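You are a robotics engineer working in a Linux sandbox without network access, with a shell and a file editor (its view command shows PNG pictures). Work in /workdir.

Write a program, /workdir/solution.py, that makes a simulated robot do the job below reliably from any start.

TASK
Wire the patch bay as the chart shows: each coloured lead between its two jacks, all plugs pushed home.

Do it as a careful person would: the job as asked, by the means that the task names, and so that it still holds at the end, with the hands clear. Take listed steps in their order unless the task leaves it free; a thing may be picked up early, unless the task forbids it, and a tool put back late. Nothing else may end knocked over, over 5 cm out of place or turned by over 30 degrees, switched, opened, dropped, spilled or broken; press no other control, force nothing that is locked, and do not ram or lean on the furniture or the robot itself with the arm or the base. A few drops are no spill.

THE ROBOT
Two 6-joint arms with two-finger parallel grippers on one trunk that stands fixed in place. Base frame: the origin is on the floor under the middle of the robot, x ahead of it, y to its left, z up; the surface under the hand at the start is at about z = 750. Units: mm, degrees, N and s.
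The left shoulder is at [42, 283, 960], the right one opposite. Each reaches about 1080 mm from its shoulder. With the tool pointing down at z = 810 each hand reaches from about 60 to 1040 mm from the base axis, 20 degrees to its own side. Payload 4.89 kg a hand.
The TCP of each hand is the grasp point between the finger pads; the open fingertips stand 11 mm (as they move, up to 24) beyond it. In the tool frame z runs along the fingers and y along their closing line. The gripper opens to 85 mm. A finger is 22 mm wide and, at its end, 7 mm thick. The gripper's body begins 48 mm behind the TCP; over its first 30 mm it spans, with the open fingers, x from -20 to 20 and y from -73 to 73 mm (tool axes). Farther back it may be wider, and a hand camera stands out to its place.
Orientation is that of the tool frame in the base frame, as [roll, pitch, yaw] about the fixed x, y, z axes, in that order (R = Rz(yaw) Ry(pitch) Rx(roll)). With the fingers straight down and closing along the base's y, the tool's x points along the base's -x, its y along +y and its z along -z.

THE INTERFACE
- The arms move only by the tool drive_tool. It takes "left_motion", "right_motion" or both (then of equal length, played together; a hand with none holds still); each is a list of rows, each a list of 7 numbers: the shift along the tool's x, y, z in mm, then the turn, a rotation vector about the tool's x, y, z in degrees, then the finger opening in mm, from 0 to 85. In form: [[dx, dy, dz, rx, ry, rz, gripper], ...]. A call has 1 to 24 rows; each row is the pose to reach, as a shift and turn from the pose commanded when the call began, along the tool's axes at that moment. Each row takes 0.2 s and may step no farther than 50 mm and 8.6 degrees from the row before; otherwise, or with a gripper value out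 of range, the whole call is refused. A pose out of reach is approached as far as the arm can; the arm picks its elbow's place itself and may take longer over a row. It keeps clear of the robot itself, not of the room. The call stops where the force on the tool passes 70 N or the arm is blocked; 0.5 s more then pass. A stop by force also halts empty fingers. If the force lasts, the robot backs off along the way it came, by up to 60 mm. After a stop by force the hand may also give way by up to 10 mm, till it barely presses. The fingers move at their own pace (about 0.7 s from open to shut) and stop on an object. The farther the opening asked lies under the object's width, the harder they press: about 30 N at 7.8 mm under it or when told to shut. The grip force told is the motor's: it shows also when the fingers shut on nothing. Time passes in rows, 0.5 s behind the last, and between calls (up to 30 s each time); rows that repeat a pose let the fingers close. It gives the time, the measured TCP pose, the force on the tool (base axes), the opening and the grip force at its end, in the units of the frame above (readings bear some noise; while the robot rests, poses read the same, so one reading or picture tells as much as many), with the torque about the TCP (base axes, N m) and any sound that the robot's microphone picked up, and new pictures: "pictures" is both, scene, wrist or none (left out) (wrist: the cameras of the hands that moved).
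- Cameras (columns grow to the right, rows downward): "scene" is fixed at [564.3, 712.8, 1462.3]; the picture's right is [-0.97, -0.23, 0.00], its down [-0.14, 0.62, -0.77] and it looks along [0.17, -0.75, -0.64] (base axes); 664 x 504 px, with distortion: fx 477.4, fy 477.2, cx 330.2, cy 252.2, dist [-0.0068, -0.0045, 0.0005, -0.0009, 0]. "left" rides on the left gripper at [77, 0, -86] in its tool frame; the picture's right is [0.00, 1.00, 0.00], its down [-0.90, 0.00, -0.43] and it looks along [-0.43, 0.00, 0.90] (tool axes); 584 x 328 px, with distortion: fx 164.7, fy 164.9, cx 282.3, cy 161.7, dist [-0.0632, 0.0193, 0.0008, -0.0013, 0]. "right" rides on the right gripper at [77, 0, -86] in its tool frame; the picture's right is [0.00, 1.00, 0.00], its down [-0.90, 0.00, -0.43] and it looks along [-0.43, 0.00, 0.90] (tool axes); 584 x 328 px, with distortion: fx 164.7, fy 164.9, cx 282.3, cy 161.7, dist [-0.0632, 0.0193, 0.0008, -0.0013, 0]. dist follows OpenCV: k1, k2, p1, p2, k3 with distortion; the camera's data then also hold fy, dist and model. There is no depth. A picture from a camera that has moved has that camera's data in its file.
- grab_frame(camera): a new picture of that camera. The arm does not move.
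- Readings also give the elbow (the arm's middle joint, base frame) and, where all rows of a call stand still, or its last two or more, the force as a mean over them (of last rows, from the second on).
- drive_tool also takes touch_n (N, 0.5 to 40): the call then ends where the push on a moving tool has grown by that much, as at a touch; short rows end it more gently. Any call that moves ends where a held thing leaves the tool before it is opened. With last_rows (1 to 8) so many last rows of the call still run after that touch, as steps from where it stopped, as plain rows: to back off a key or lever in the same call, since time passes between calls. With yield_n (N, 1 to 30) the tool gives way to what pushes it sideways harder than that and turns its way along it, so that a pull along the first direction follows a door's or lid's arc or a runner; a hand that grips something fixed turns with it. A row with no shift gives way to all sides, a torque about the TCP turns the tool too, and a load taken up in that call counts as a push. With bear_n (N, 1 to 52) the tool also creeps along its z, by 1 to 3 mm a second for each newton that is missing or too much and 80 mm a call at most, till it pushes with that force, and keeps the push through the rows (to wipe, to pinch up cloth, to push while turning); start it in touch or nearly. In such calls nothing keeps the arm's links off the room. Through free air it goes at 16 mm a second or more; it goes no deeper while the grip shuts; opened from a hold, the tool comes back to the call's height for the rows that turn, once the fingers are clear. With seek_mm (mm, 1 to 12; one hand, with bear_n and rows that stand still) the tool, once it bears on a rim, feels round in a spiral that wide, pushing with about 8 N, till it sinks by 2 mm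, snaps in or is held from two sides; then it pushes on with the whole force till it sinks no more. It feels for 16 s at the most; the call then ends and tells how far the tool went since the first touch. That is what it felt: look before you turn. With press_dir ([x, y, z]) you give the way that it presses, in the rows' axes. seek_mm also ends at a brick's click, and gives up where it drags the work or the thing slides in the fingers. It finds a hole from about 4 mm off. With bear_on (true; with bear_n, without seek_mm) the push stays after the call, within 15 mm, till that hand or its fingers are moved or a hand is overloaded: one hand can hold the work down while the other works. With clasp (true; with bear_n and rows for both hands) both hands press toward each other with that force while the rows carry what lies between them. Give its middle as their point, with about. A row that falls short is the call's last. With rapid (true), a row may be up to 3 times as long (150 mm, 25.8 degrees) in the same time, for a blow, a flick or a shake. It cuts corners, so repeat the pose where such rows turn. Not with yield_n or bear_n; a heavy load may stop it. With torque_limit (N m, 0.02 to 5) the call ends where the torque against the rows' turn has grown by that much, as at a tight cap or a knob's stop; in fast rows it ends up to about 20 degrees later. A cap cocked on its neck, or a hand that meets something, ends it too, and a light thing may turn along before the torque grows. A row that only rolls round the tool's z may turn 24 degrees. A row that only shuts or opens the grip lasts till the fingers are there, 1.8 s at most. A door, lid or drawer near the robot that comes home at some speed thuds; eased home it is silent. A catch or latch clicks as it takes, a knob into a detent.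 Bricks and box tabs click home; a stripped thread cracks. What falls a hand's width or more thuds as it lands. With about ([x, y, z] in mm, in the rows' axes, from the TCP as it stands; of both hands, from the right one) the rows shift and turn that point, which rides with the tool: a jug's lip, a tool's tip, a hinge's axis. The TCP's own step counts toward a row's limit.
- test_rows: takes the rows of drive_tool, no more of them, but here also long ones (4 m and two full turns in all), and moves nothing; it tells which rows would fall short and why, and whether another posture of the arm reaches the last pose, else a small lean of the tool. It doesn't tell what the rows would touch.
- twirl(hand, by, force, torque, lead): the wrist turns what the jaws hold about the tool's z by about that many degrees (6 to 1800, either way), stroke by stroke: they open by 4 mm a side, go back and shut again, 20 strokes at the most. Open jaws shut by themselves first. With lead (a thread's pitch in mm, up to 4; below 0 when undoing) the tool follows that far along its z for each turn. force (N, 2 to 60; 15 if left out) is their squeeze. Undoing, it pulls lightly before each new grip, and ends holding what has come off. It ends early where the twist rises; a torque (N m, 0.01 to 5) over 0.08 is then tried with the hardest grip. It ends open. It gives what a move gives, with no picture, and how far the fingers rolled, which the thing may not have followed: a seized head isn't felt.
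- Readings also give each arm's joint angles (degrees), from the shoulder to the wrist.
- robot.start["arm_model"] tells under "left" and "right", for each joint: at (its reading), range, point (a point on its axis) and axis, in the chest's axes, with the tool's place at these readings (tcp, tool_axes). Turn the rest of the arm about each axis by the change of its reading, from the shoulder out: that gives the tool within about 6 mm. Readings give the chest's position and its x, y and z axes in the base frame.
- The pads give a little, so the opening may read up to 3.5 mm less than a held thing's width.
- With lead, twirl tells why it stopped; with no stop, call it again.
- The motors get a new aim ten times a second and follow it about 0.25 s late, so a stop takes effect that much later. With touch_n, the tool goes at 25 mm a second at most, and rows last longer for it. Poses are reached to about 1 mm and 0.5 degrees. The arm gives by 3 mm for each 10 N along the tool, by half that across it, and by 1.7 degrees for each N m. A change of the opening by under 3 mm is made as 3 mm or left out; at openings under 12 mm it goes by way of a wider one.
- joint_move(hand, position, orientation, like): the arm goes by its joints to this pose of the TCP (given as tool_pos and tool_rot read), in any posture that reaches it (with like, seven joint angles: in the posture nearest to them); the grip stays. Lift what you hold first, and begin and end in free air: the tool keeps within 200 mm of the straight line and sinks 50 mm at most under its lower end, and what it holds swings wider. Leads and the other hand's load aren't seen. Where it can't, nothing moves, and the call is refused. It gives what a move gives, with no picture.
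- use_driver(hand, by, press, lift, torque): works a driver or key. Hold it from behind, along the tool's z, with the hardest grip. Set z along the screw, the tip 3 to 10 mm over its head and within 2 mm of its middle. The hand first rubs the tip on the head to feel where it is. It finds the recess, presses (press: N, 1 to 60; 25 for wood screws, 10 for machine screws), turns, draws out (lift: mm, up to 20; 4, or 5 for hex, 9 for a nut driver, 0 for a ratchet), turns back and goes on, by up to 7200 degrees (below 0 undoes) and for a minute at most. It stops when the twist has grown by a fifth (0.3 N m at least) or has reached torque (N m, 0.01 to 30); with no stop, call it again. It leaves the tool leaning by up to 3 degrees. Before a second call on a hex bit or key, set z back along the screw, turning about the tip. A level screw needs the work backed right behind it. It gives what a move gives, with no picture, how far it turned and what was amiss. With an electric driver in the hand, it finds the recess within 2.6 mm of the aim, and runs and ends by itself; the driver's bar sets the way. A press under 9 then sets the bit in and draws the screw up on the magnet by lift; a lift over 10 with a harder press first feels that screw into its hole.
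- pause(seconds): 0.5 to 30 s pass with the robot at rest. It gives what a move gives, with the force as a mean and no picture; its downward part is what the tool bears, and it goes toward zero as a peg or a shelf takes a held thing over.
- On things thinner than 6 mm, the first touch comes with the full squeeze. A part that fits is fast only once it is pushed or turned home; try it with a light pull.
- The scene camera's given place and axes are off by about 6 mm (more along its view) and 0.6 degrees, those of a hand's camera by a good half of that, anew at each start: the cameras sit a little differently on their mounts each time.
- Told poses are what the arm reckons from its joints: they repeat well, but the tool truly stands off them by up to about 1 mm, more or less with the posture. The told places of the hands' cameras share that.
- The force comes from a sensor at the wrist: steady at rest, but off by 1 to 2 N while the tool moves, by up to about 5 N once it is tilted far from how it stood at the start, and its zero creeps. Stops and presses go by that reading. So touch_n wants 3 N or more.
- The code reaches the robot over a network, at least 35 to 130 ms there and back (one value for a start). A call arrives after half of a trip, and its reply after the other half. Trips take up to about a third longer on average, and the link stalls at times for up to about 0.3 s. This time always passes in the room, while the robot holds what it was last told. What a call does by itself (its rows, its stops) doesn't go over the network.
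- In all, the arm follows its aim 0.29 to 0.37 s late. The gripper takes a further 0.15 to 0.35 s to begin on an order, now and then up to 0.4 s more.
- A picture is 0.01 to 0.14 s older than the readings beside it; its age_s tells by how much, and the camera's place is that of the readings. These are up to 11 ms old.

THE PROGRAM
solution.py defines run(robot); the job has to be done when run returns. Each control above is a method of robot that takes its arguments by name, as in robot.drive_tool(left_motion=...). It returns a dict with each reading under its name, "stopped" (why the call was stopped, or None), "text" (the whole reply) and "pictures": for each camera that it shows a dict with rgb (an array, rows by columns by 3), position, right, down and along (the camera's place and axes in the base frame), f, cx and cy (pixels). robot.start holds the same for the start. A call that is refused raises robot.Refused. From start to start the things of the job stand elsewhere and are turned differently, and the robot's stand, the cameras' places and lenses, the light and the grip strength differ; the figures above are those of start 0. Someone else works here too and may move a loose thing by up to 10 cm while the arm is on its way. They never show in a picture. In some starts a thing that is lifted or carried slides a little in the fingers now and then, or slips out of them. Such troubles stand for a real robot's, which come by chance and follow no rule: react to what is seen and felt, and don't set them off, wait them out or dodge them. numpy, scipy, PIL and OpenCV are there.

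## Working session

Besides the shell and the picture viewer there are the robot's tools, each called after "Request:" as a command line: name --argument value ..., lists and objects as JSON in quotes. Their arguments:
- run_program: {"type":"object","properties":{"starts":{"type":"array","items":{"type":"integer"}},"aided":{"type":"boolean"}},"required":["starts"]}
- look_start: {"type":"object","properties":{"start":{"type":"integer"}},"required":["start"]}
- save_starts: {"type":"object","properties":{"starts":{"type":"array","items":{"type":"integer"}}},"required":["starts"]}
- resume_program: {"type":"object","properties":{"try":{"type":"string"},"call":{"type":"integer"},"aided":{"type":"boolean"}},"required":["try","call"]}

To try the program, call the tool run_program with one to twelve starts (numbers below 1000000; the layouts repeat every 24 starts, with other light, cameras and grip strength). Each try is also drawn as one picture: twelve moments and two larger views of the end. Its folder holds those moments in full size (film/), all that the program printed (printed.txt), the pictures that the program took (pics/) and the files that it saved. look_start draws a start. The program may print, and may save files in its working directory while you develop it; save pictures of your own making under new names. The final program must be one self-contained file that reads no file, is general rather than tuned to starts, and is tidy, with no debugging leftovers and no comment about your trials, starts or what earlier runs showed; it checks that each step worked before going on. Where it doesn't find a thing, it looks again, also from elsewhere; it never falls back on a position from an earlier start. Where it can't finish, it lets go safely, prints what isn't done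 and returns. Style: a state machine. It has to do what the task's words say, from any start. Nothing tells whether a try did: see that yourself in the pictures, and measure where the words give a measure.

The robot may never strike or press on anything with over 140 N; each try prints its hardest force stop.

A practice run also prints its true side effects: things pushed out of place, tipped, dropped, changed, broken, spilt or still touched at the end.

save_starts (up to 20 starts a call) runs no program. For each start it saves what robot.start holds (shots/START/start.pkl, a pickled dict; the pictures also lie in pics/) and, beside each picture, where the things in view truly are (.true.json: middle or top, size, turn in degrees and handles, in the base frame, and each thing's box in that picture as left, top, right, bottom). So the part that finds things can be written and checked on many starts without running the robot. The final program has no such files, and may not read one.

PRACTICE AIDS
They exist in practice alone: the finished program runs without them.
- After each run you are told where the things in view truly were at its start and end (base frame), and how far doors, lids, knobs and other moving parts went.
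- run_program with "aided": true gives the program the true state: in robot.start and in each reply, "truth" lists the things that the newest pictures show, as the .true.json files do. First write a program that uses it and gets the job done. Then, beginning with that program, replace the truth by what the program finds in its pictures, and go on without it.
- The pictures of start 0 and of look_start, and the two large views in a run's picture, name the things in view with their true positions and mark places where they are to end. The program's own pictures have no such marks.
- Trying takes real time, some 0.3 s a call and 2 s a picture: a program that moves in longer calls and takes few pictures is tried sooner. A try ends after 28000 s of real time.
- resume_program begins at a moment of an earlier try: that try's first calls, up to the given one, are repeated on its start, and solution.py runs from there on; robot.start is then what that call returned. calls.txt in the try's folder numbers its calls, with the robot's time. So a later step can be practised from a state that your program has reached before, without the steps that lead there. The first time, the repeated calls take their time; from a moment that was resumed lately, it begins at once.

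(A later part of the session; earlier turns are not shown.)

```bash
cd /workdir; cat parts/k_job.py; cat tmp/x_rock.py
```

```text
# -------------------------------------------------------------------- the job

class Job:
    """The state machine. Each state does one step, checks it and returns the next state."""
    SETBACKS_A_ROUND, ROUNDS, MOVES_A_LEAD = 8, 2, 3

    def __init__(self, robot):
        self.work = Work(robot)
        self.space, self.arms = self.work.space, self.work.arms
        self.wiring = {}
        self.colour = self.options = self.jack = self.lean = None
        self.grasp = self.hold = self.carried = None
        self.views, self.fumbles = [], 0
        self.setbacks, self.moves, self.misses = collections.Counter(), collections.Counter(), collections.Counter()
        self.leans, self.standing = collections.defaultdict(list), set()
        self.searched, self.urgent, self.inspections = set(), [], 0

    def run(self):
        state = self.survey
        while state is not None:
            note("STATE", getattr(state, "func", state).__name__, self.colour)  #D
            try:
                state = state()
            except Exception as setback:
                note("SETBACK", setback if isinstance(setback, Setback) else "BUG " + _tb.format_exc())  #D
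                self.setbacks[self.colour] += 1
                if self.setbacks[self.colour] >= 2 * self.ROUNDS * self.SETBACKS_A_ROUND:
                    state = self.finish
                else:
                    state = self.shake_off if isinstance(setback, Snag) and self.grasp is None else self.recover

    def open_jacks(self, colour):
        return [jack for jack in self.wiring[colour] if jack not in self.space.seated]

    def unstarted(self):
        return [colour for colour in self.wiring if not self.space.jacks_of(colour)]

    # .................................................................. survey

    def survey(self):
        """Finds the bay and the chart, and reads the chart twice alike."""
        readings = []
        for view in self.work.sweep():
            self.work.find_fixtures(view)
            reading = self.space.chart and self.space.chart.read(view)
            if reading and reading in readings and self.space.bay:
                self.wiring = reading
                note(reading)  #D
                return self.calibrate
            readings.append(reading)
        raise Setback("the bay or the chart could not be made out")

    def calibrate(self):
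        """Calibrates each hand's camera that can see the bay."""
        done = []
        for arm in 2 * self.arms[::-1]:
            if arm not in done:
                self.work.find_fixtures(self.work.overview())
                with contextlib.suppress(Setback):
                    self.work.calibrate(arm)
                    done.append(arm)
                    self.work.align_scene(self.work.overview())
                note("   calibrated", [a.name for a in done])  #D
        if not done:
            self.wiring = {}
            raise Setback("the bay could not be looked at")
        return self.choose_lead

    def turn(self, colour):
        """The back row is filled first, from left to right; then the loose plugs are taken from right to left."""
        column = min(self.wiring[colour])[1]
        order = (1, -column) if colour in self.standing else (0, column)
        return self.setbacks[colour] // self.SETBACKS_A_ROUND, colour not in self.urgent[-1:], order

    def doubted(self):
        return [colour for colour, plug in self.space.loose.items() if not plug.score and colour not in self.searched]

    def choose_lead(self):
        space = self.space
        view = self.work.overview()
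        moved = self.work.find_fixtures(view)
        self.work.sense_leads([view], self.unstarted())
        if moved:
            views = self.work.view_bay(3)
            self.work.locate_bay(views)
            self.work.track_bay(views)
            self.work.align_scene(view)
            self.searched.clear()
        self.work.sense_standing([view], self.searched)
        waiting = [colour for colour in self.wiring if self.open_jacks(colour) and self.turn(colour)[0] < self.ROUNDS]
        if not waiting or any(arm.heard("pop") for arm in self.arms):
            return self.inspect
        if self.doubted():
            self.colour = self.doubted()[-1]
            return self.check_second
        self.colour = colour = min(waiting, key=self.turn)
        self.options = Options(space, colour, min(self.wiring[colour]), self.leans[colour])
        if not space.jacks_of(colour):
            return self.find_lead
        if self.misses[colour] >= 3:
            return self.unplug
        return self.take_second if colour in self.standing else self.accept_second

    # ..................................................... a lead on the table

    def study(self, colour):
        """Looks at a lead on the table, and at its neighbours, from three sides."""
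        self.views = []
        near = Outlook((170.0, 210.0, 270.0), (42.0, 56.0, 70.0, 84.0))
        for outlook in (Outlook((230.0, 280.0, 340.0), (58.0, 70.0, 84.0)), near, near):
            lead = self.space.lying[colour]
            self.views.append(self.work.look_at(lead.beads[:, :3], outlook, self.views))
            self.work.sense_leads(self.views, self.unstarted(), lead.middle)
            if colour not in self.space.lying:
                raise Setback(f"the {colour} lead is not where it was")

    def find_lead(self):
        space, colour, sweep = self.space, self.colour, self.work.sweep()
        while colour not in space.lying and (view := next(sweep, None)):
            self.work.sense_leads([view], self.unstarted())
        if colour in space.lying and space.lying[colour].middle[2] < PANEL_Z - 10.0:
            self.study(colour)
        else:
            self.views = self.work.sense_fallen(colour)
        if colour not in space.lying:
            raise Setback(f"the {colour} lead is nowhere to be seen")
        if space.under_chart(colour):
            raise Setback(f"the {colour} lead is caught under the chart")
        return self.plan_lead

    def plan_lead(self):
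        """Wires the lead from where it lies, unless it had better be laid elsewhere first."""
        space, colour, options = self.space, self.colour, self.options
        lead, plans = space.lying[colour], [(BLOCKED, None)]
        for arm, plug in itertools.product(self.arms, lead.plugs):
            clutter = space.clutter(colour).plus([beside(lead.beads, plug.centre, plug.axis, TIP, 60.0)])
            plans += [(grasp.cost + options.best(arm, grasp.slant, grasp.side)[0], grasp)
                      for grasp in wiring_grasps(space, arm, plug, lead.rest(plug), clutter)]
        cost, grasp = min(plans, key=lambda plan: plan[0])
        note("  direct", round(cost, 1), "least", round(options.least(), 1), len(lead.plugs), "plugs", grasp and (grasp.arm.name, grasp.slant, round(grasp.cost, 1), round(grasp.side), options.best(grasp.arm, grasp.slant, grasp.side)))  #D
        if grasp is None or cost > options.least() + 7.0 and self.moves[colour] < self.MOVES_A_LEAD:
            move_cost, *move = plan_move(space, colour, options)
            note("  move", round(move_cost, 1))  #D
            if move_cost < cost and move_cost < BLOCKED and self.moves[colour] < 3 * self.MOVES_A_LEAD:
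                return functools.partial(self.move_lead, colour, *move)
        return functools.partial(self.take_first, grasp) if grasp else self.clear_neighbour

    def clear_neighbour(self):
        """Lays the lead that is most in the way somewhere else."""
        tree = cKDTree(self.space.lying[self.colour].beads[:, :3])
        nearness = {colour: np.sum(tree.query(lead.beads[:, :3])[0] < 45.0) for colour, lead in self.space.lying.items()}
        for colour in sorted(nearness, key=nearness.get, reverse=True):
            if colour != self.colour and nearness[colour] and self.moves[colour] < 2 * self.MOVES_A_LEAD:
                self.study(colour)
                cost, *move = plan_move(self.space, colour)
                if cost < BLOCKED:
                    return functools.partial(self.move_lead, colour, *move)
        raise Setback("the lead cannot be taken hold of")

    def pinch(self, grasp, colour):
        """Goes in, with a last look on the way, and shuts the fingers."""
        arm, (p, R) = grasp.arm, grasp.pose()
        self.work.go(arm, backed_off(p, R), R)
        arm.grip(grasp.opening)
        view = self.work.look(arm)
        if grasp.plug:
            lying = grasp.plug.centre[2] < LYING_Z + 0.1
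            plug = refine_plug([view, *self.views], colour, grasp.plug, lying, 2.0) if self.views else grasp.plug
            (fit,), (shown,) = outline_fit(view, colour, plug.centre[None], plug.axis[None], 2.5, lying)
            note("   last look", (plug.centre - grasp.plug.centre).round(1), round(angle_between(plug.axis, grasp.plug.axis), 1), round(fit, 2), round(shown, 2), "|", against(plug, view, colour))  #D
            if self.views and shown > 0.5 and fit < 0.2 * shown or np.linalg.norm(plug.centre - grasp.plug.centre) > 7.0:
                raise Setback("the plug is not where it was")
            grasp = grasp.onto(plug)
            p, R = grasp.pose()
        elif view.sample(grasp.centre + 3.0 * sphere(20), view.mask(colour)).max() < 0.5:
            raise Setback("the cord is not where it was")
        self.grasp = grasp
        arm.tether = arm.p
        if grasp.centre[2] > PANEL_Z - 10.0 or self.space.jacks_of(colour):
            self.searched.clear()
        arm.creep([backed_off(p, R, share) for share in (0.85, 0.65, 0.45, 0.3, 0.15, 0.0)], [R] * 6, 8.0)
        arm.settle(p, R)
        arm.grip(SHUT)
        note("   width", arm.width, arm.reply[arm.name + "_grasp_force"], (arm.p - p).round(1), arm.force.round(1))  #D
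        low, high = (10.0, 16.0) if grasp.plug else (1.2, 7.0)
        if not low < arm.width < high:
            raise Setback(f"the fingers stopped at {arm.width:.0f} mm")
        self.hold = Hold(grasp.slant, grasp.depth)

    def pick_up(self, grasp, colour):
        self.pinch(grasp, colour)
        self.carried = colour
        del self.space.lying[colour]
        grasp.arm.line(grasp.arm.p + 30.0 * UP, step=8.0)

    def lay_down(self, bend, way):
        grasp, arm = self.grasp, self.grasp.arm
        places, axes = grasp.laying(bend, way, 20)
        self.work.go(arm, places[0], axes[0], grasp.load)
        self.work.look(arm)  #D
        arm.move(places[1:-1], axes[1:-1])
        arm.follow(*straight(arm.p, arm.R, places[-1], axes[-1], 4.0), touch_n=6.0)
        self.space.lying[self.carried] = Lead(beads(laid_out(bend, way), CORD_R))
        self.let_go(OPEN)

    def let_go(self, opening):
        arm = self.grasp.arm
        self.grasp = self.hold = self.carried = None
        self.fumbles = 0
        arm.grip(opening)
        arm.feel_along(*straight(arm.p, arm.R, backed_off(arm.p, arm.R), arm.R, 7.0))

    def move_lead(self, colour, grasp, bend, way):
        note("  grasp", colour, grasp.arm.name, "plug" if grasp.plug else f"cord {grasp.length:.0f}", grasp.slant, grasp.mirrored, round(grasp.cost, 1), grasp.centre.round(), "to", bend.round(), round(bearing(way)))  #D
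        self.moves[colour] += 1
        self.pick_up(grasp, colour)
        self.lay_down(bend, way)
        return self.find_lead

    def take_first(self, grasp):
        self.pick_up(grasp, self.colour)
        return self.bring_first

    def bring_first(self):
        """Turns the held plug upright in front of the bay, sees how the lead hangs, and lowers it to its jack.

        If the second plug hangs hidden against the held one, it is first set down beside the jack."""
        grasp, arm, bay = self.grasp, self.grasp.arm, self.space.bay
        self.jack, lean = min(self.wiring[self.colour]), self.options.best(arm, grasp.slant, grasp.side)[1]
        shifts = np.array(list(itertools.product((-70.0, 0.0, 70.0, 140.0), (-90.0, -130.0, -180.0, -240.0), (180.0, 210.0, 240.0))))
        p, R = self.hold.upright(bay.jack(self.jack) + shifts @ bay.axes.T, lean)
        cost = self.space.cost(arm, p, R, arm.span, self.space.clutter(strict=True), 16.0, grasp.load)
        self.work.go(arm, p[np.argmin(cost + np.linalg.norm(shifts, axis=1) / 300)], R, grasp.load)
        arm.wait(1.0)
        held = self.hold.plug(arm)
        view = self.work.look(arm)
        note("   in hand", against(held, view, self.colour))  #D
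        loose = hanging_plug(view, self.colour, held)
        if loose is None and self.setbacks[self.colour] < 2:
            raise Setback("the lead does not hang freely")
        rest = grasp.pose()[1] @ arm.R.T @ flat(loose.centre - held.centre) if loose else np.cross(grasp.inward, grasp.axis)
        self.grasp = grasp = dataclasses.replace(grasp, rest=rest)
        cost, self.lean = self.options.best(arm, grasp.slant, grasp.side, held.centre[2] - loose.centre[2] if loose else HANG_DROP)
        note("   side", round(grasp.side), round(cost, 1), self.jack, wrap(self.lean - bay.yaw).round())  #D
        if cost > self.options.least() + 20.0:
            raise Setback("the lead hangs the wrong way round")
        above = bay.jack(self.jack) + (0.0 if loose else HANG_GAP * heading(self.lean + grasp.side + 15.0))
        self.work.go(arm, *self.hold.upright(above + HOVER * UP, self.lean), grasp.load)
        arm.wait(1.0)
        self.work.track_bay([self.work.look(arm)])
        arm.tether = arm.p
        self.searched.clear()
        arm.creep(*straight(arm.p, arm.R, *self.hold.upright(above + SKIM * UP, self.lean), 5.0), 9.0)
        return self.seat_plug

    # ........................................................ plugs on the bay

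    def seat_plug(self):
        arm, space, colour = self.grasp.arm, self.space, self.colour
        arm.creep(*straight(arm.p, arm.R, *self.hold.upright(space.bay.jack(self.jack) + SKIM * UP, self.lean), 5.0), 9.0)
        view = self.work.look(arm)
        note("   in hand", against(self.hold.plug(arm), view, colour))  #D
        self.work.track_bay([view])
        Seating(arm, self.hold, space.bay.jack(self.jack), self.lean).run()
        self.note_seated(self.jack, colour)
        if self.open_jacks(colour):
            space.loose[colour] = Plug(space.bay.jack(self.jack) + HANG_GAP * heading(self.lean + self.grasp.side) + TIP * UP, -UP, 0.0)
            self.leans[colour].append(self.lean)
        self.let_go(NARROW)
        self.work.look(arm)  #D
        return self.choose_lead

    def note_seated(self, jack, colour):
        self.space.seated[jack], self.space.sags[colour] = colour, Sag()
        self.space.loose.pop(colour, None)
        self.misses[colour] = 0
        self.urgent = [other for other in self.urgent if other != colour]

    def locate_second(self):
        """Finds the loose plug of a lead whose other plug is home, and sees what has become of its neighbours."""
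        space, colour = self.space, self.colour
        self.searched.add(colour)
        self.views = []
        while len(self.views) < 6:
            anchor, plug = space.ends(colour)
            ahead = (plug.centre - anchor.centre) @ space.bay.axes[:, 1] < 10.0 and len(self.views) < 4
            outlook = Outlook((125.0, 150.0, 180.0, 220.0, 280.0) if plug.score else (200.0, 240.0, 290.0), (36.0, 46.0, 56.0, 66.0),
                              50.0, 27.0, -space.bay.axes[:, 1] if ahead else None, anchor.centre)
            self.views.append(self.work.look_at(plug.at(np.array([-24.0, 0.0, 24.0])), outlook, self.views))
            self.work.track_bay(self.views)
            found = loose_plugs(self.views, colour, space.bay, anchor) if len(self.views) > 1 else []
            if found:
                note("     ", against(found[0], self.views[-1], colour))  #D
                steady = np.linalg.norm(found[0].centre - plug.centre) < 3.0 and angle_between(found[0].axis, plug.axis) < 10.0
                space.loose[colour] = found[0]
                if steady and len(self.views) > 2 and found[0].score > 0.5:
                    self.work.sense_standing(self.views, self.searched)
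                    show(self.views, space)  #D
                    return
        show(self.views, space)  #D
        self.misses[colour] += 1
        space.loose[colour].score = 0.0
        raise Setback("the loose plug was not found")

    def may_wait(self):
        """Whether the loose plug can stay where it is till its turn; it needs more room if other leads are still to come."""
        return well_placed(self.space, self.colour, self.open_jacks(self.colour)[0], 22.0 if self.unstarted() else 35.0)

    def check_second(self):
        """Looks for a loose plug that has just been set down, or that no longer shows where it stood."""
        self.locate_second()
        if self.colour not in self.standing and self.may_wait():
            self.standing.add(self.colour)
        return self.choose_lead

    def accept_second(self):
        """A lead whose loose plug stands badly is set down afresh, twice at the most."""
        if not self.space.loose[self.colour].score:
            self.locate_second()
        if len(self.leans[self.colour]) < 5 and not self.may_wait():
            return self.unplug
        self.standing.add(self.colour)
        return self.choose_lead

    def take_second(self):
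        """Takes the loose plug and skims it to its jack, unless a neighbour had better go first."""
        space, colour = self.space, self.colour
        self.locate_second()
        if self.doubted():
            return self.choose_lead
        self.jack = self.open_jacks(colour)[0]
        cost, grasp, tips, leans = plan_second(space, colour, self.jack)
        note("  second plan", round(cost, 1), *(grasp and (grasp.arm.name, grasp.slant, round(grasp.cost, 1), grasp.opening, "leans", wrap(leans - space.bay.yaw).round().astype(int).tolist(), ((tips - space.bay.jack(space.jacks_of(colour)[0])) @ space.bay.axes)[:, :2].round().astype(int).tolist()) or ()))  #D
        for other in space.loose if cost > 14.0 else ():
            near = np.linalg.norm(space.ends(other)[0].centre - space.ends(colour)[0].centre) < 3.5 * PITCH
            if near and other != colour and other not in self.urgent and other in self.standing:
                later = plan_second(space.wired(other, self.open_jacks(other)[0]), colour, self.jack)[0]
                note("  after", other, round(later, 1))  #D
                if later < cost - 8.0 and plan_second(space, other, self.open_jacks(other)[0])[0] < cost - 4.0:
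                    self.urgent = [*(lead for lead in self.urgent if lead != colour), colour, other]
                    return self.choose_lead
        if cost > 70.0:
            self.misses[colour] += 2
            raise Setback("the loose plug cannot be brought to its jack")
        self.pinch(grasp, colour)
        arm, self.lean, space.sags[colour] = grasp.arm, leans[-1], Sag()
        space.loose[colour] = Plug(self.grasp.centre, self.grasp.axis, 0.0)
        arm.line(arm.p + lift_for(self.grasp.plug), step=5.0)
        arm.forget("pop")
        places, axes = self.hold.upright(tips, leans)
        poses = [straight(*a, *b, 8.0, 5.0) for a, b in itertools.pairwise([(arm.p, arm.R), *zip(places, axes)])]
        self.misses[colour] += 1
        arm.feel_along(*map(np.concatenate, zip(*poses)), undo=True)
        return self.seat_plug

    def unplug(self):
        """Draws the seated plug out again, so that the loose one hangs free and can be set down afresh."""
        space, colour = self.space, self.colour
        jack, lean = space.jacks_of(colour)[0], self.leans[colour][-1]
        plug, clutter = seated_plug(space.bay, jack), space.clutter(colour)
        self.misses[colour] = 0
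        self.leans[colour].append(lean)
        rest = flat(space.loose[colour].centre - plug.centre)
        grasps = [grasp for arm in self.arms for grasp in wiring_grasps(space, arm, plug, rest, clutter) if grasp.cost < 25.0]
        if not grasps:
            raise Setback("the seated plug cannot be taken hold of")
        grasp = min(grasps, key=lambda g: g.cost + angle_between(-g.inward, heading(lean)) / 10 + self.options.best(g.arm, g.slant, g.side)[0])
        note("  unplug grasp", grasp.arm.name, round(grasp.cost, 1), grasp.slant, round(grasp.side), round(wrap(bearing(-grasp.inward) - space.bay.yaw)))  #D
        self.views = []
        self.pinch(grasp, colour)
        arm = grasp.arm
        arm.line(arm.p + (SHAFT + SKIM) * UP, step=3.0)
        note("   pulled", arm.force.round(1), arm.width)  #D
        arm.forget("pop")
        if arm.width < 10.0:
            raise Setback("the plug did not come out")
        del space.seated[jack], space.loose[colour]
        self.standing.discard(colour)
        self.carried = colour
        arm.feel_along(*straight(arm.p, arm.R, arm.p + HOVER * UP, arm.R, 8.0))
        return self.bring_first

    # ................................................................ the end

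    def put_back(self):
        """Lays the carried lead in the clear; if that fails again and again, it is lowered where it is."""
        arm = self.grasp.arm
        self.fumbles += 1
        if self.fumbles > 3:
            self.carried = None
            arm.follow(*straight(arm.p, arm.R, arm.p - (arm.p[2] - TABLE_Z - 30.0) * UP, arm.R, 5.0), touch_n=5.0)
            return
        tip = self.hold.plug(arm).at(TIP)
        if self.space.bay.box().distance(tip) < HOVER - 10.0 and tip[2] > PANEL_Z - SHAFT:
            arm.feel_along(*straight(arm.p, arm.R, arm.p + (PANEL_Z + HOVER - tip[2]) * UP, arm.R, 8.0))
        options = self.options if self.carried == self.colour and self.fumbles == 1 else None
        cost, bend, way = Places(self.space, self.carried, options).choose(self.grasp)
        if cost >= BLOCKED:
            raise Setback("there is no place to lay the lead")
        self.lay_down(bend, way)

    def shake_off(self):
        """Frees the fingers of a cord: they open wide and, the next time, turn; where there is no room, the hand steps aside."""
        arm = next(arm for arm in self.arms if arm.tether is not None)
        R = arm.R @ spin(UP * 50.0 * (-1) ** sum(self.setbacks.values()) * (arm.opening == WIDE))
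        if self.space.cost(arm, arm.p, R, WIDE, self.space.clutter()) < BLOCKED:
            arm.grip(WIDE)
            arm.follow(*straight(arm.p, arm.R, arm.p, R), touch_n=TUG_N)
        else:
            aside = arm.p + 25.0 * unit(self.space.chance.normal(size=3) + UP)
            arm.follow(*straight(arm.p, arm.R, aside, arm.R, 5.0), touch_n=TUG_N)
        return self.choose_lead

    def recover(self):
        """Puts down what the hand holds and draws back, so that the lead can be looked at afresh."""
        if self.carried and self.grasp.arm.width > 1.2:
            self.put_back()
        if self.grasp is not None:
            if self.colour in self.space.loose and self.grasp.arm.width > 10.0 and self.hold:
                held = self.hold.plug(self.grasp.arm)
                self.space.loose[self.colour] = Plug(held.centre, held.axis, 0.0)
            self.let_go(OPEN)
        if self.wiring:
            return self.choose_lead
        return self.survey if self.setbacks[None] < 3 else self.finish

    def inspect(self):
        """Sees that each plug stands in its jack. One that does not show there is taken up again, as is the least clear after a pop."""
        space, popped = self.space, sum(arm.forget("pop") for arm in self.arms)
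        self.inspections += not popped
        if self.inspections > 2:
            return self.finish
        scores = self.work.judge_seated()
        for rank, jack in enumerate(sorted(scores, key=scores.get)):
            if scores[jack] < (0.5 if rank < popped else 0.15):
                colour = space.seated.pop(jack)
                space.loose.pop(colour, None)
                self.standing.discard(colour)
                if space.jacks_of(colour):
                    space.loose[colour] = Plug(space.bay.jack(jack) + TIP * UP, -UP, 0.0)
                    self.standing.add(colour)
                self.searched.clear()
        return self.choose_lead if any(self.open_jacks(colour) for colour in self.wiring) else self.finish

    def finish(self):
        for arm in self.arms:
            try:
                self.work.park(arm)
            except Setback as setback:
                print(f"The {arm.name} arm is not drawn back: {setback}")
        if not self.wiring:
            print("Not done: the bay or the chart could not be made out, so no lead is wired.")
        for colour in self.wiring:
            for row, column in self.open_jacks(colour):
                print(f"Not done: the {colour} plug in {('OUT', 'IN')[row]} jack {column + 1}.")
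        return None


def run(robot):
    watch(robot)  #D
    Job(robot).run()
_hang = hanging_plug
class Job(Job):
    def turn(self, colour):
        return 0 if colour in ("blue", "yellow") and colour not in self.standing else 9, colour != "blue"
    def may_wait(self):
        super().may_wait(); return True
    def inspect(self): return None
    def report(self, tag):
        arm = self.grasp.arm; arm.wait(1.5)
        v = self.work.look(arm); held = self.hold.plug(arm)
        tr = _truth(v.truth, self.colour)
        lean = lean_of(arm.R, held.axis); F = frame(UP, heading(lean))
        if len(tr) == 2:
            c, a = max(tr, key=lambda q: np.linalg.norm(q[0] - held.centre)); d = (c - held.centre) @ F
            note("ROCK", self.colour, tag, "side", round(bearing(d)), "gap", round(np.hypot(*d[:2])), "drop", round(-d[2]), "tilt", round(angle_between(a, -UP)))
        else: note("ROCK", self.colour, tag, "unseen")
    def bring_first(self):
        global hanging_plug
        def hook(view, colour, held):
            arm = self.grasp.arm; p, R = arm.p, arm.R
            self.report(0)
            for deg in (12, 24, 36, -20, 24):
                T = spin(np.cross(UP, heading(lean_of(R, held.axis))) * deg)
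                q, S = held.centre + T @ (p - held.centre), T @ R
                if self.space.cost(arm, q, S, 14.0, self.space.clutter(strict=True), 16.0) >= BLOCKED:
                    note("ROCK", colour, deg, "blocked"); continue
                arm.move(*straight(arm.p, arm.R, q, S, 20.0, 3.0)); arm.wait(1.0)
                arm.move(*straight(arm.p, arm.R, p, R, 20.0, 3.0))
                self.report(deg)
            return _hang(self.work.look(arm), colour, self.hold.plug(arm))
        hanging_plug = hook
        return super().bring_first()
```

```bash
cd /workdir; cat parts/h_plan.py parts/b_hand.py
```

```text
# --------------------------------------------------------------------- grasps

PAD_CORNER = np.array([-11.0, 0.0, 23.7])
SLANTS = {35.0: 0.0, 45.0: 1.0, 28.0: 1.0}
CARRYING_SLANTS = ((32, False), (42, False), (55, False), (70, False), (90, False), (58, True), (72, True))
LEANS = np.arange(0.0, 360.0, 15.0)
FULL_DEPTH = 12.0
SKIM = 8.0
HOVER = 90.0


def grasp_pose(centre, axis, inward, slant, depth):
    """The pose that pinches a rod with the tool's z at `slant` to it and a pad's corner `depth` past its axis."""
    s = np.radians(slant)
    R = frame(axis * np.cos(s) + inward * np.sin(s), axis)
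    return centre + inward * depth + axis * (11.0 - 22.0 * np.sin(s)) - R @ PAD_CORNER, R


def backed_off(p, R, share=1.0):
    """Where the hand stands before it goes in for a grasp, and after it has let go."""
    return p + share * (20.0 * UP - 45.0 * R[..., 2])


def approach_cost(space, arm, p, R, opening, clutter, berth=6.0):
    return np.max([space.cost(arm, backed_off(p, R, share), R, opening, clutter, berth) for share in (0.0, 0.3, 0.65, 1.0)], axis=0)


class Hold:
    """How a plug sits in the hand."""

    def __init__(self, slant, depth):
        p, R = grasp_pose(np.zeros(3), -UP, heading(0.0), slant, depth)
        self.centre, self.axis = -R.T @ p, -R.T @ UP

    @property
    def tip(self):
        return self.centre + TIP * self.axis

    def plug(self, arm):
        return Plug(arm.p + arm.R @ self.centre, arm.R @ self.axis)

    def upright(self, tips, leans):
        """Poses that hold the plug upright with its tip at the given places, the hand leaning the given ways."""
        R = frame(-UP, heading(leans)) @ frame(self.axis, [1.0, 0.0, 0.0]).T
        return tips - R @ self.tip, R


@dataclasses.dataclass
class Grasp:
    """One way to pinch a plug or, where there is no plug, a cord. `rest` points to the rest of the lead."""
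    arm: Arm
    plug: Plug
    centre: np.ndarray
    axis: np.ndarray
    inward: np.ndarray
    rest: np.ndarray
    slant: float
    depth: float
    opening: float = OPEN
    mirrored: bool = False
    length: float = LEG + TIP + 15.0
    cost: float = 0.0

    @property
    def side(self):
        """Where the rest of the lead lies, in degrees round the pinched part from the side that the hand is on."""
        return np.degrees(np.arctan2(self.rest @ np.cross(self.axis, self.inward), -self.rest @ self.inward))

    def pose(self, centre=None, axis=None):
        """The hand's pose; with a centre and an axis given, for the same grasp on a part that lies there."""
        where = (self.centre, self.axis, self.inward) if centre is None else (centre, axis, -UP)
        p, R = grasp_pose(*where, self.slant, self.depth)
        return p, R * [-1.0, -1.0, 1.0] if self.mirrored else R

    def onto(self, plug):
        """The same grasp on the plug as it was seen anew."""
        axis = plug.axis * np.sign(self.axis @ self.plug.axis)
        depth = min(self.depth, plug.centre[2] - TABLE_Z - 1.0) if self.inward[2] < -0.9 else self.depth
        return dataclasses.replace(self, plug=plug, centre=plug.centre, axis=axis, inward=frame(axis, self.inward)[:, 0], depth=depth)

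    def load(self, p, R):
        """Balls that cover the lead when it hangs from the hand at these poses."""
        place, axes = self.pose()
        held = p + R @ axes.T @ (self.centre - place)
        if self.plug is None:
            return held[:, None] - UP * np.linspace(40.0, self.length - 20.0, 6)[:, None], np.full(6, 30.0)
        axis, aside = R @ axes.T @ self.plug.axis, R @ axes.T @ frame(self.axis, self.rest)[:, 0]
        way = unit(0.45 * aside - axis)
        loose, bend = held + 95.0 * flat(way) + UP * (160.0 * way[:, 2:] - 200.0), held - 80.0 * axis
        balls = [held + 36.0 * axis, bend, (bend + loose) / 2 + 30.0 * UP, loose + 50.0 * UP, loose + 10.0 * UP, loose - 28.0 * UP]
        return np.stack(balls, 1), np.array([8.0, 12.0, 20.0, 20.0, 20.0, 20.0])

    def laying(self, bends, ways, steps):
        """Poses that lay the hanging lead out with its bend at the given places and its tips pointing the given ways.

        The tips touch first, then the hand sinks away from them and keeps the cord drawn."""
        left, side = np.cross(UP, ways), np.copysign(1.0, self.side)
        if self.plug is None:
            centres, axes, run, rise, power = bends, -side * left, 1.3 * self.length, 0.92 * self.length, 1.2
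        else:
            sense = np.sign(self.axis @ self.plug.axis)
            centres, axes = bends + LEG * ways - sense * side * LEG_GAP / 2 * left, sense * ways
            run, rise, power = 185.0, 248.0, 2.6
        p, R = self.pose(flat(centres) + UP * (TABLE_Z + self.depth + 2.5), axes)
        share = np.linspace(1.0, 0.0, steps)[:, None]
        places = p[..., None, :] + ways[..., None, :] * run * share ** power + UP * rise * share
        return places, np.repeat(R[..., None, :, :], steps, axis=-3)


def feasible(space, grasps, clutter):
    """Those of one arm's grasps that can be reached, with their costs; the fingers open less where room is short."""
    p, R = map(np.array, zip(*(grasp.pose() for grasp in grasps)))
    wide, narrow = (approach_cost(space, grasps[0].arm, p, R, opening, clutter) for opening in (OPEN, NARROW))
    return [dataclasses.replace(grasp, opening=OPEN if a <= b else NARROW, cost=grasp.cost + min(a, b))
            for grasp, a, b in zip(grasps, wide, narrow + 2.0) if min(a, b) < BLOCKED]


def beside(own, centre, axis, ahead, behind):
    """A lead's beads without those that belong between the fingers."""
    return own[segment_distance(own[:, :3], centre + ahead * axis, centre - behind * axis) > 9.0]


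def wiring_grasps(space, arm, plug, rest, clutter):
    """Grasps from which the plug can be pushed into a jack."""
    down = frame(plug.axis, [1e-3, 0.0, -1.0])[:, 0]
    ways = [(down, 6.0, 0.5)] + [(spin(plug.axis * roll) @ down, FULL_DEPTH, 0.0) for roll in LEANS]
    return feasible(space, [Grasp(arm, plug, plug.centre, plug.axis, inward, rest, slant, depth, cost=extra + SLANTS[slant])
                            for slant in SLANTS for inward, depth, extra in ways], clutter)


def cord_holds(lead):
    """Places where a lying cord runs clearly: (point, direction, way to the rest, distance from the bend, curvature)."""
    cord = lead.cord[lead.cord[:, 3] < 4.5, :3]
    if len(cord) == 0:
        return
    stout = np.average(lead.beads[:, :3], axis=0, weights=np.maximum(lead.beads[:, 3] - CORD_R, 0.01) ** 3)
    out = np.linalg.norm(cord - stout, axis=1)
    bend = cord[out > out.max() - 4.0].mean(0)
    for k, point in enumerate(cord):
        near, off = flat(cord[np.linalg.norm(cord - point, axis=1) < 17.0] - point), np.linalg.norm(point - bend)
        _, spread, axes = np.linalg.svd(near - near.mean(0))
        if (off < 30.0 or k % 2) and len(near) > 2 and spread[1] < 0.4 * spread[0] and np.linalg.norm(near.mean(0)) < 6.0:
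            yield point, axes[0], cord.mean(0) - point, 1.15 * off, spread[1] / spread[0]


def carrying_grasps(space, arm, lead, others):
    """Grasps by which a lead on the table can be laid somewhere else."""
    rods = [Grasp(arm, plug, plug.centre, plug.axis, -UP, lead.rest(plug), 0.0, 9.0) for plug in lead.plugs]
    rods += [Grasp(arm, None, point, axis, -UP, rest, 0.0, 13.0, length=Grasp.length + off, cost=3.5 + off / 20 + 6.0 * curvature)
             for point, axis, rest, off, curvature in cord_holds(lead)]
    found = []
    for rod in rods:
        depth = min(rod.centre[2] - TABLE_Z - 1.0, rod.depth)
        cost = rod.cost + (0.0 if rod.plug else 1.5 * ramp(depth, 6.0, 2.0))
        grasps = [dataclasses.replace(rod, axis=sign * rod.axis, inward=frame(rod.axis, -UP)[:, 0], slant=slant, depth=depth,
                                      mirrored=mirrored, cost=cost + abs(slant - 65.0) / 40)
                  for sign in (1, -1) for slant, mirrored in CARRYING_SLANTS]
        own = beside(lead.beads, rod.centre, rod.axis, *((TIP, 60.0) if rod.plug else (28.0, 28.0)))
        stiff = (own[:, 3] > 3.0) | (rod.plug is not None)
        found += feasible(space, grasps, others.plus([own[stiff]], [own[~stiff]]))
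    return sorted(found, key=lambda grasp: grasp.cost)


# ------------------------------------------------------- plans at the patch bay

def seating_cost(space, arm, hold, jack, clutter, heights):
    """For each lean, the cost of coming down over the jack, pushing the plug home and letting go."""
    p, R = hold.upright(space.bay.jack(jack) - UP * SHAFT, LEANS)
    coming = [space.cost(arm, p + UP * height, R, 14.0, clutter) for height in heights]
    return approach_cost(space, arm, p, R, NARROW, clutter) + 0.5 * np.max(coming, axis=0)


class Transfer:
    """The cheapest ways to skim a lead's second plug to its jack, round the leads that already stand."""

    def __init__(self, space, arm, hold, anchor, jack, clutter):
        self.space, self.arm, self.hold, bay = space, arm, hold, space.bay
        cells = bay.jack(anchor) + np.array([bay.axes @ [PITCH / 2 * i, ROW_GAP / 4 * j, 0.0]
                                             for i in range(-15, 16) for j in range(-9, 10)])
        reach = max(115.0, np.linalg.norm(bay.jack(jack) - bay.jack(anchor)) + 25.0)
        self.cells = cells = cells[np.linalg.norm(cells - bay.jack(anchor), axis=1) < reach]
        first = seated_plug(bay, anchor)
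        self.clutter = clutter = clutter.plus([first.beads()[:6]], [beads(first.at(-np.arange(35.0, 100.0, 10.0)), 4.0)])
        crowded = ramp(clutter.distance(cells[:, None] + UP * np.arange(0.0, 40.0, 12.0)[:, None], 20.0).min(1), 13.0, 7.0)
        final = seating_cost(space, arm, hold, jack, clutter, [SHAFT]) + 20.0 * crowded[self.cell(bay.jack(jack))]
        self.to_go = np.full((len(cells), len(LEANS)), np.inf)
        if final.min() >= BLOCKED:
            return
        toward = angle_between(heading(LEANS), (bay.jack(anchor) - cells)[:, None] + 1e-6 * UP)
        cost = space.cost(arm, *hold.upright(cells[:, None] + UP * SKIM, LEANS), 14.0, clutter) + 5.0 * ramp(toward, 90.0, 20.0)
        cost += (25.0 * ramp(np.linalg.norm(cells - bay.jack(anchor), axis=1), 32.0, 16.0) + 10.0 * crowded)[:, None]
        index = np.arange(cost.size).reshape(cost.shape)
        a, b = np.array(sorted(cKDTree(cells).query_pairs(27.0))).T
        for one, other in space.spans():
            cost += 8.0 * ramp(segment_distance(cells, one, other), 24.0, 10.0)[:, None]
            across = (cells - one) @ np.cross(UP, other - one)
            under = (across[a] * across[b] <= 0) & (segment_distance((cells[a] + cells[b]) / 2, one, other) < 14.0)
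            a, b = a[~under], b[~under]
        steps = np.linalg.norm(cells[a] - cells[b], axis=1)[:, None] / 20.0 * np.ones(len(LEANS))
        starts = np.r_[index[a].ravel(), index.ravel()]
        ends = np.r_[index[b].ravel(), np.roll(index, 1, axis=1).ravel()]
        weights = np.r_[steps.ravel(), np.full(cost.size, 0.8)] * (0.2 + 0.15 * (cost.ravel()[starts] + cost.ravel()[ends]))
        free = np.maximum(cost.ravel()[starts], cost.ravel()[ends]) < BLOCKED
        goal, landing = self.cell(bay.jack(jack)), final < BLOCKED
        graph = sparse.coo_matrix((np.r_[weights[free], 0.01 + (final + 0.5 * cost[goal])[landing]],
                                   (np.r_[starts[free], index[goal, landing]], np.r_[ends[free], [cost.size] * landing.sum()])),
                                  shape=(cost.size + 1,) * 2)
        to_go, self.onward = csgraph.dijkstra(graph.tocsr(), False, cost.size, return_predecessors=True)
        self.to_go = to_go[:-1].reshape(cost.shape) + 0.5 * cost

    def cell(self, points):
        return np.argmin(np.linalg.norm(flat(self.cells - points[..., None, :]), axis=-1), axis=-1)

    def entries(self, grasp):
        """The cells and leans near a grasp, with what it costs to go on from each."""
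        gaps = np.linalg.norm(flat(self.cells - grasp.centre - lift_for(grasp.plug)), axis=1)
        turns = np.abs(wrap(LEANS - lean_of(grasp.pose()[1], grasp.plug.axis)))
        cells, leans = np.nonzero((gaps < gaps.min() + 20.0)[:, None] & (turns < 38.0))
        return cells, leans, self.to_go[cells, leans] + gaps[cells] / 60.0 + turns[leans] / 60.0

    def best(self, grasp):
        """The cheapest way from a grasp, on which the plug is first turned upright: (cost, tip's places, leans)."""
        (p, R), (cells, leans, cost) = grasp.pose(), self.entries(grasp)
        for k, pose in enumerate(zip(*self.hold.upright(self.cells[cells] + UP * SKIM, LEANS[leans]))):
            if cost[k] < BLOCKED:
                cost[k] += 0.2 * self.space.cost(self.arm, *straight(p + lift_for(grasp.plug), R, *pose, 9.0, 5.0), 14.0, self.clutter).clip(max=25.0).sum()
        best = np.argmin(cost)
        return (cost[best], *self.path(cells[best], leans[best])) if cost[best] < BLOCKED else (BLOCKED, None, None)

    def path(self, cell, lean):
        states = [cell * len(LEANS) + lean]
        while self.onward[states[-1]] != self.to_go.size:
            states.append(self.onward[states[-1]])
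        cells, leans = np.divmod(states, len(LEANS))
        return self.cells[cells] + UP * SKIM, LEANS[leans]


def lean_of(R, axis):
    """The way the hand leans once the plug it holds has been turned upright."""
    return bearing(swing(axis, -UP) @ -R[:, 2])


def lift_for(plug):
    """The shift that takes a loose plug off the panel, or out of a jack, so that it can be turned upright."""
    way = -plug.axis if plug.axis[2] < -0.8 else UP
    return way * max(PANEL_Z + SKIM + TIP - plug.centre[2], 4.0) / way[2]


def plan_second(space, colour, jack):
    """The best way to take a lead's loose plug and skim it to a jack: (cost, grasp, tip's places, leans)."""
    (first, plug), anchor, others = space.ends(colour), space.jacks_of(colour)[0], space.clutter(colour)
    clutter = others.plus([first.beads()[:6]], [beside(space.cord(colour), plug.centre, plug.axis, TIP, 50.0)])
    transfers = functools.cache(lambda arm, slant: Transfer(space, arm, Hold(slant, FULL_DEPTH), anchor, jack, others))
    grasps = [grasp for arm in space.arms for grasp in wiring_grasps(space, arm, plug, first.centre - plug.centre, clutter)]
    bounds = [grasp.cost + 2.0 * grasp.arm.parked + transfers(grasp.arm, grasp.slant).entries(grasp)[2].min() for grasp in grasps]
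    best = (BLOCKED, None, None, None)
    for k in np.argsort(bounds)[:16]:
        if bounds[k] < best[0]:
            grasp = grasps[k]
            cost, *path = transfers(grasp.arm, grasp.slant).best(grasp)
            best = min(best, (cost + grasp.cost + 2.0 * grasp.arm.parked, grasp, *path), key=lambda plan: plan[0])
    return best


def well_placed(space, colour, jack, limit):
    """Whether a lead's loose plug can be taken at less than the given cost, and keeps clear of the back row."""
    anchor, plug = space.ends(colour)
    ahead = (plug.at(np.array([-BARREL_HALF, TIP])) - anchor.centre) @ space.bay.axes[:, 1]
    note("   placed", colour, ((plug.centre - anchor.centre) @ space.bay.axes).round(), round(plan_second(space, colour, jack)[0]))  #D
    return (stands(plug, space.bay) or ahead.max() < -20.0) and plan_second(space, colour, jack)[0] < limit


class Options:
    """What it costs to seat a lead's first plug, by arm, slant, the hand's lean and where the second plug comes to stand.

    The hand leans to the front right, over the empty part of the bay, and the second plug stands to the front left."""
    LANDING = -123.0

    def __init__(self, space, colour, jack, tried):
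        bay, clutter = space.bay, space.clutter(colour)
        again = sum(1.5 * ramp(np.abs(wrap(LEANS - lean)), 15.0, 0.0) for lean in tried)
        self.seating = {(arm, slant): again + seating_cost(space, arm, Hold(slant, 6.0), jack, clutter, [SHAFT, 75.0, SHAFT + HOVER])
                        for arm in space.arms for slant in SLANTS}
        spots = bay.jack(jack) + HANG_GAP * heading(LEANS)
        column = spots[:, None] + UP * np.arange(20.0, 150.0, 15.0)[:, None]
        crowded = 10.0 * ramp(clutter.distance(column, 40.0).min(1), 28.0, 8.0)
        off_panel = 12.0 * ramp(bay.box().distance(spots - UP * BAY_HEIGHT / 2), -22.0, 0.0)
        astray = wrap(LEANS - bay.yaw - self.LANDING)
        self.landing = crowded + off_panel + (astray / 15.0) ** 2 + 5.0 * ramp(astray, -5.0, -25.0)

    def best(self, arm, slant, side, drop=62.0):
        """(cost, lean) with the second plug hanging `side` degrees round from the way the hand leans and `drop` below the first.

        The higher that plug hangs, the more it swings to the left as it is set down."""
        swerve = np.clip(drop - 71.0, -22.0, 6.0)
        costs = self.seating[arm, slant] + np.interp(LEANS + side + swerve, LEANS, self.landing, period=360.0)
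        return costs.min(), LEANS[np.argmin(costs)]

    def least(self):
        return min(self.best(arm, slant, -90.0)[0] + SLANTS[slant] for arm, slant in self.seating)


# ------------------------------------------------------------ laying a lead down

def laid_out(bends, ways):
    """Points along leads at rest, with their bends at the given places and their tips pointing the given ways."""
    along = np.r_[0.0, np.repeat(np.linspace(20.0, LEG + TIP, 8), 2)][:, None]
    across = np.r_[0.0, np.tile([-LEG_GAP / 2, LEG_GAP / 2], 8)][:, None]
    return bends[..., None, :] + along * ways[..., None, :] + across * np.cross(UP, ways)[..., None, :]


class Places:
    """Where a lead can be laid in the clear, the best place first; with options, so that it is easy to wire from there."""

    def __init__(self, space, colour, options=None):
        self.space, self.clutter, table = space, space.clutter(colour), space.table
        spots = np.array([table.point(depth, side, BARREL_R) for depth in np.arange(table.front + 45, table.front + 480, 25.0)
                          for side in np.arange(table.right + 150, table.left - 60, 40.0)])
        middles, ways = np.repeat(spots, len(LEANS), axis=0), np.tile(heading(LEANS), (len(spots), 1))
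        bends = middles - ways * (LEG + TIP) / 2
        points = laid_out(bends, ways)
        gap = np.min([box.distance(points) for box in space.fixtures()] + [table.margin(points) - 20.0], axis=(0, 2))
        gap[gap > 14.0] = np.minimum(gap[gap > 14.0], self.clutter.distance(points[gap > 14.0], 90.0).min(1) - 15.0)
        bends, ways, middles, cost = (values[gap > 14.0] for values in (bends, ways, middles, penalty(gap, 40.0, 14.0)))
        if options is None:
            along, across, _ = ((middles - space.bay.centre) @ space.bay.axes).T
            cost += 6.0 * ramp(np.abs(along), 330.0, 230.0) * (across < 0)
        else:
            cost += self._wiring_cost(options, bends, ways)
        order = np.argsort(cost)[:400]
        self.bends, self.ways, self.costs = bends[order], ways[order], cost[order]

    def _wiring_cost(self, options, bends, ways):
        centres = bends + LEG * ways + LEG_GAP / 2 * np.cross(UP, ways) + 10.0 * UP
        cost = np.full(len(bends), BLOCKED)
        for arm in self.space.arms:
            wiring = options.best(arm, 35.0, -90.0)[0]
            open_to = np.flatnonzero(cost > wiring)
            poses = {skew: grasp_pose(centres[open_to], ways[open_to] @ spin(UP * skew), -UP, 35.0, 6.0) for skew in (-20.0, 0.0, 20.0)}
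            taking = [np.minimum(self.space.cost(arm, *pose, OPEN, self.clutter, 12.0), 12.0 if skew else BLOCKED) for skew, pose in poses.items()]
            cost[open_to] = np.minimum(cost[open_to], wiring + np.mean(taking, axis=0))
        return cost

    def choose(self, grasp):
        """The best place for a lead that is held so: (cost, bend, way of its tips)."""
        if len(self.costs) == 0:
            return np.inf, None, None
        places, axes = grasp.laying(self.bends, self.ways, 4)
        laying = self.space.cost(grasp.arm, places, axes, OPEN, self.clutter).max(1)
        arriving = self.space.cost(grasp.arm, places[:, 0], axes[:, 0], OPEN, self.space.clutter(strict=True), 16.0)
        turning = np.abs(grasp.arm.kinematics.solve(places[:, 0], axes[:, 0])[0] - grasp.arm.kinematics.solve(*grasp.pose())[0]).max(1)
        costs = self.costs + np.maximum(laying, arriving) + turning / 150 + np.linalg.norm(self.bends - grasp.centre, axis=1) / 400
        best = np.argmin(costs)
        return costs[best], self.bends[best], self.ways[best]


def plan_move(space, colour, options=None):
    """The best way to lay a lead somewhere else: (cost, grasp, bend, way of its tips)."""
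    places, best = Places(space, colour, options), (np.inf, None, None, None)
    for arm in space.arms:
        for grasp in carrying_grasps(space, arm, space.lying[colour], places.clutter)[:14]:
            if grasp.cost + places.costs.min(initial=np.inf) >= best[0]:
                break
            cost, bend, way = places.choose(grasp)
            if grasp.cost + cost < best[0]:
                best = (grasp.cost + cost, grasp, bend, way)
    return best

# ---------------------------------------------------------- shape of the hand

def fingertip_reach(opening):
    """How far the fingertips stand beyond the TCP."""
    return np.sqrt(57.5 ** 2 - (opening / 2 - 5.7) ** 2) - 33.2


def hand_parts(opening):
    """Convex parts of the hand in tool axes, each as eight corners."""
    h, tip = opening / 2, fingertip_reach(opening)
    crank = np.radians(-7.0 + 52.0 * (1 - opening / 85))
    knee = np.array([30.6 + 31.5 * np.cos(crank), -83.5 + 31.5 * np.sin(crank)])

    def slab(x_low, y_low, z_low, x_high, y_high, z_high):
        return np.array([[sx * x, y, z] for x, ys, z in ((x_low, y_low, z_low), (x_high, y_high, z_high))
                         for sx in (-1, 1) for y in ys])

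    finger = [slab(11, (h, h + 8), tip, 11, (h, h + 11), tip - 32),
              slab(11, (h, h + 11), tip - 32, 13.5, (h, h + 31), tip - 47),
              slab(19.5, (h + 1, h + 15), tip - 38, 19.5, (6, 20), -80),
              slab(13.5, (h + 18, h + 32), tip - 47, 12, (knee[0] - 8, knee[0] + 7), knee[1]),
              slab(14, (20, knee[0] + 7), knee[1], 14, (20, 40), -92)]
    palm = [slab(20, (-38, 38), -64, 34, (-38, 38), -82), slab(34, (-38, 38), -82, 38, (-38, 38), -142)]
    return finger + [part * [1, -1, 1] for part in finger] + palm


def camera_body():
    """The hand camera's housing and its stalk, in tool axes."""
    axes = spin([0.0, -CAMERA_TILT, 0.0])
    housing = [CAMERA_AT + axes @ [x, y, z] for z in (3, -28) for x in (-22, 22) for y in (-22, 22)]
    stalk = [[x + dx, y, z] for x, z in ((80, -112), (36, -135)) for dx in (-10, 10) for y in (-10, 10)]
    return [np.array(housing), np.array(stalk, float)]


class HandShape:
    """Distances to the hand in tool axes. The gap between the fingers counts as part of it."""
    LOW, HIGH, STEP, NEAR = np.array([-80.0, -104.0, -190.0]), np.array([150.0, 104.0, 64.0]), 2.0, 36.0

    def __init__(self, opening):
        gap = [[x, y, z] for x in (-11, 11) for y in (-opening / 2, opening / 2) for z in (fingertip_reach(opening), -64)]
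        self.gap = Box([0.0, 0.0, -22.0], np.eye(3), [14.0, opening / 2 + 3.0, 44.0])
        parts = hand_parts(opening) + camera_body()
        self.corners = np.unique(np.concatenate(parts).round(1), axis=0)
        self.field = np.full(self._cell(self.HIGH) + 1, FAR, np.float32)
        for part in parts + [np.array(gap, float)]:
            low = np.maximum(self._cell(part.min(0) - self.NEAR), 1)
            high = np.minimum(self._cell(part.max(0) + self.NEAR), np.array(self.field.shape) - 1)
            x, y, z = (self.LOW[k] + self.STEP * np.arange(low[k], high[k], dtype=np.float32) for k in range(3))
            planes = np.unique(ConvexHull(part).equations.round(4), axis=0)
            faces = functools.reduce(np.maximum, (a * x[:, None, None] + b * y[:, None] + c * z + d for a, b, c, d in planes))
            beyond = [np.maximum(np.maximum(part[:, k].min() - v, v - part[:, k].max()), 0.0) for k, v in enumerate((x, y, z))]
            bounds = np.sqrt(beyond[0][:, None, None] ** 2 + beyond[1][:, None] ** 2 + beyond[2] ** 2)
            block = self.field[low[0]:high[0], low[1]:high[1], low[2]:high[2]]
            np.minimum(block, np.where(bounds > 0, np.maximum(faces, bounds), faces), out=block)

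    def _cell(self, points):
        return np.rint((points - self.LOW) / self.STEP).astype(np.int32)

    def between_fingers(self, points):
        return np.all(np.abs(points - self.gap.centre) < self.gap.half, axis=-1)

    def distance(self, points):
        cell = np.clip(self._cell(points), 0, np.array(self.field.shape, np.int32) - 1)
        return self.field[cell[..., 0], cell[..., 1], cell[..., 2]]


hand_shape = functools.lru_cache(maxsize=None)(HandShape)


def arm_links(base, joints, p, R):
    """The arm's links as (one end, other end, radius, number of balls that fill it)."""
    elbow, outer, inner, wrist = np.moveaxis(joints, -2, 0)
    side, z = unit(inner - outer), R[..., 2]
    return [(base + 138 * side, elbow + 138 * side, 60.0, 5), (elbow, elbow + 160 * side, 62.0, 3),
            (elbow - 15 * side, outer - 20 * side, 50.0, 8), (outer - 30 * side, inner, 48.0, 4),
            (inner + 30 * unit(inner - wrist), wrist, 48.0, 4), (wrist - 30 * z, p - 150 * z, 45.0, 4)]


def link_balls(links):
    centres = [a + (b - a) * t for a, b, _, count in links for t in np.linspace(0, 1, count)]
    return np.stack(centres, -2), np.concatenate([[radius] * count for _, _, radius, count in links])
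```

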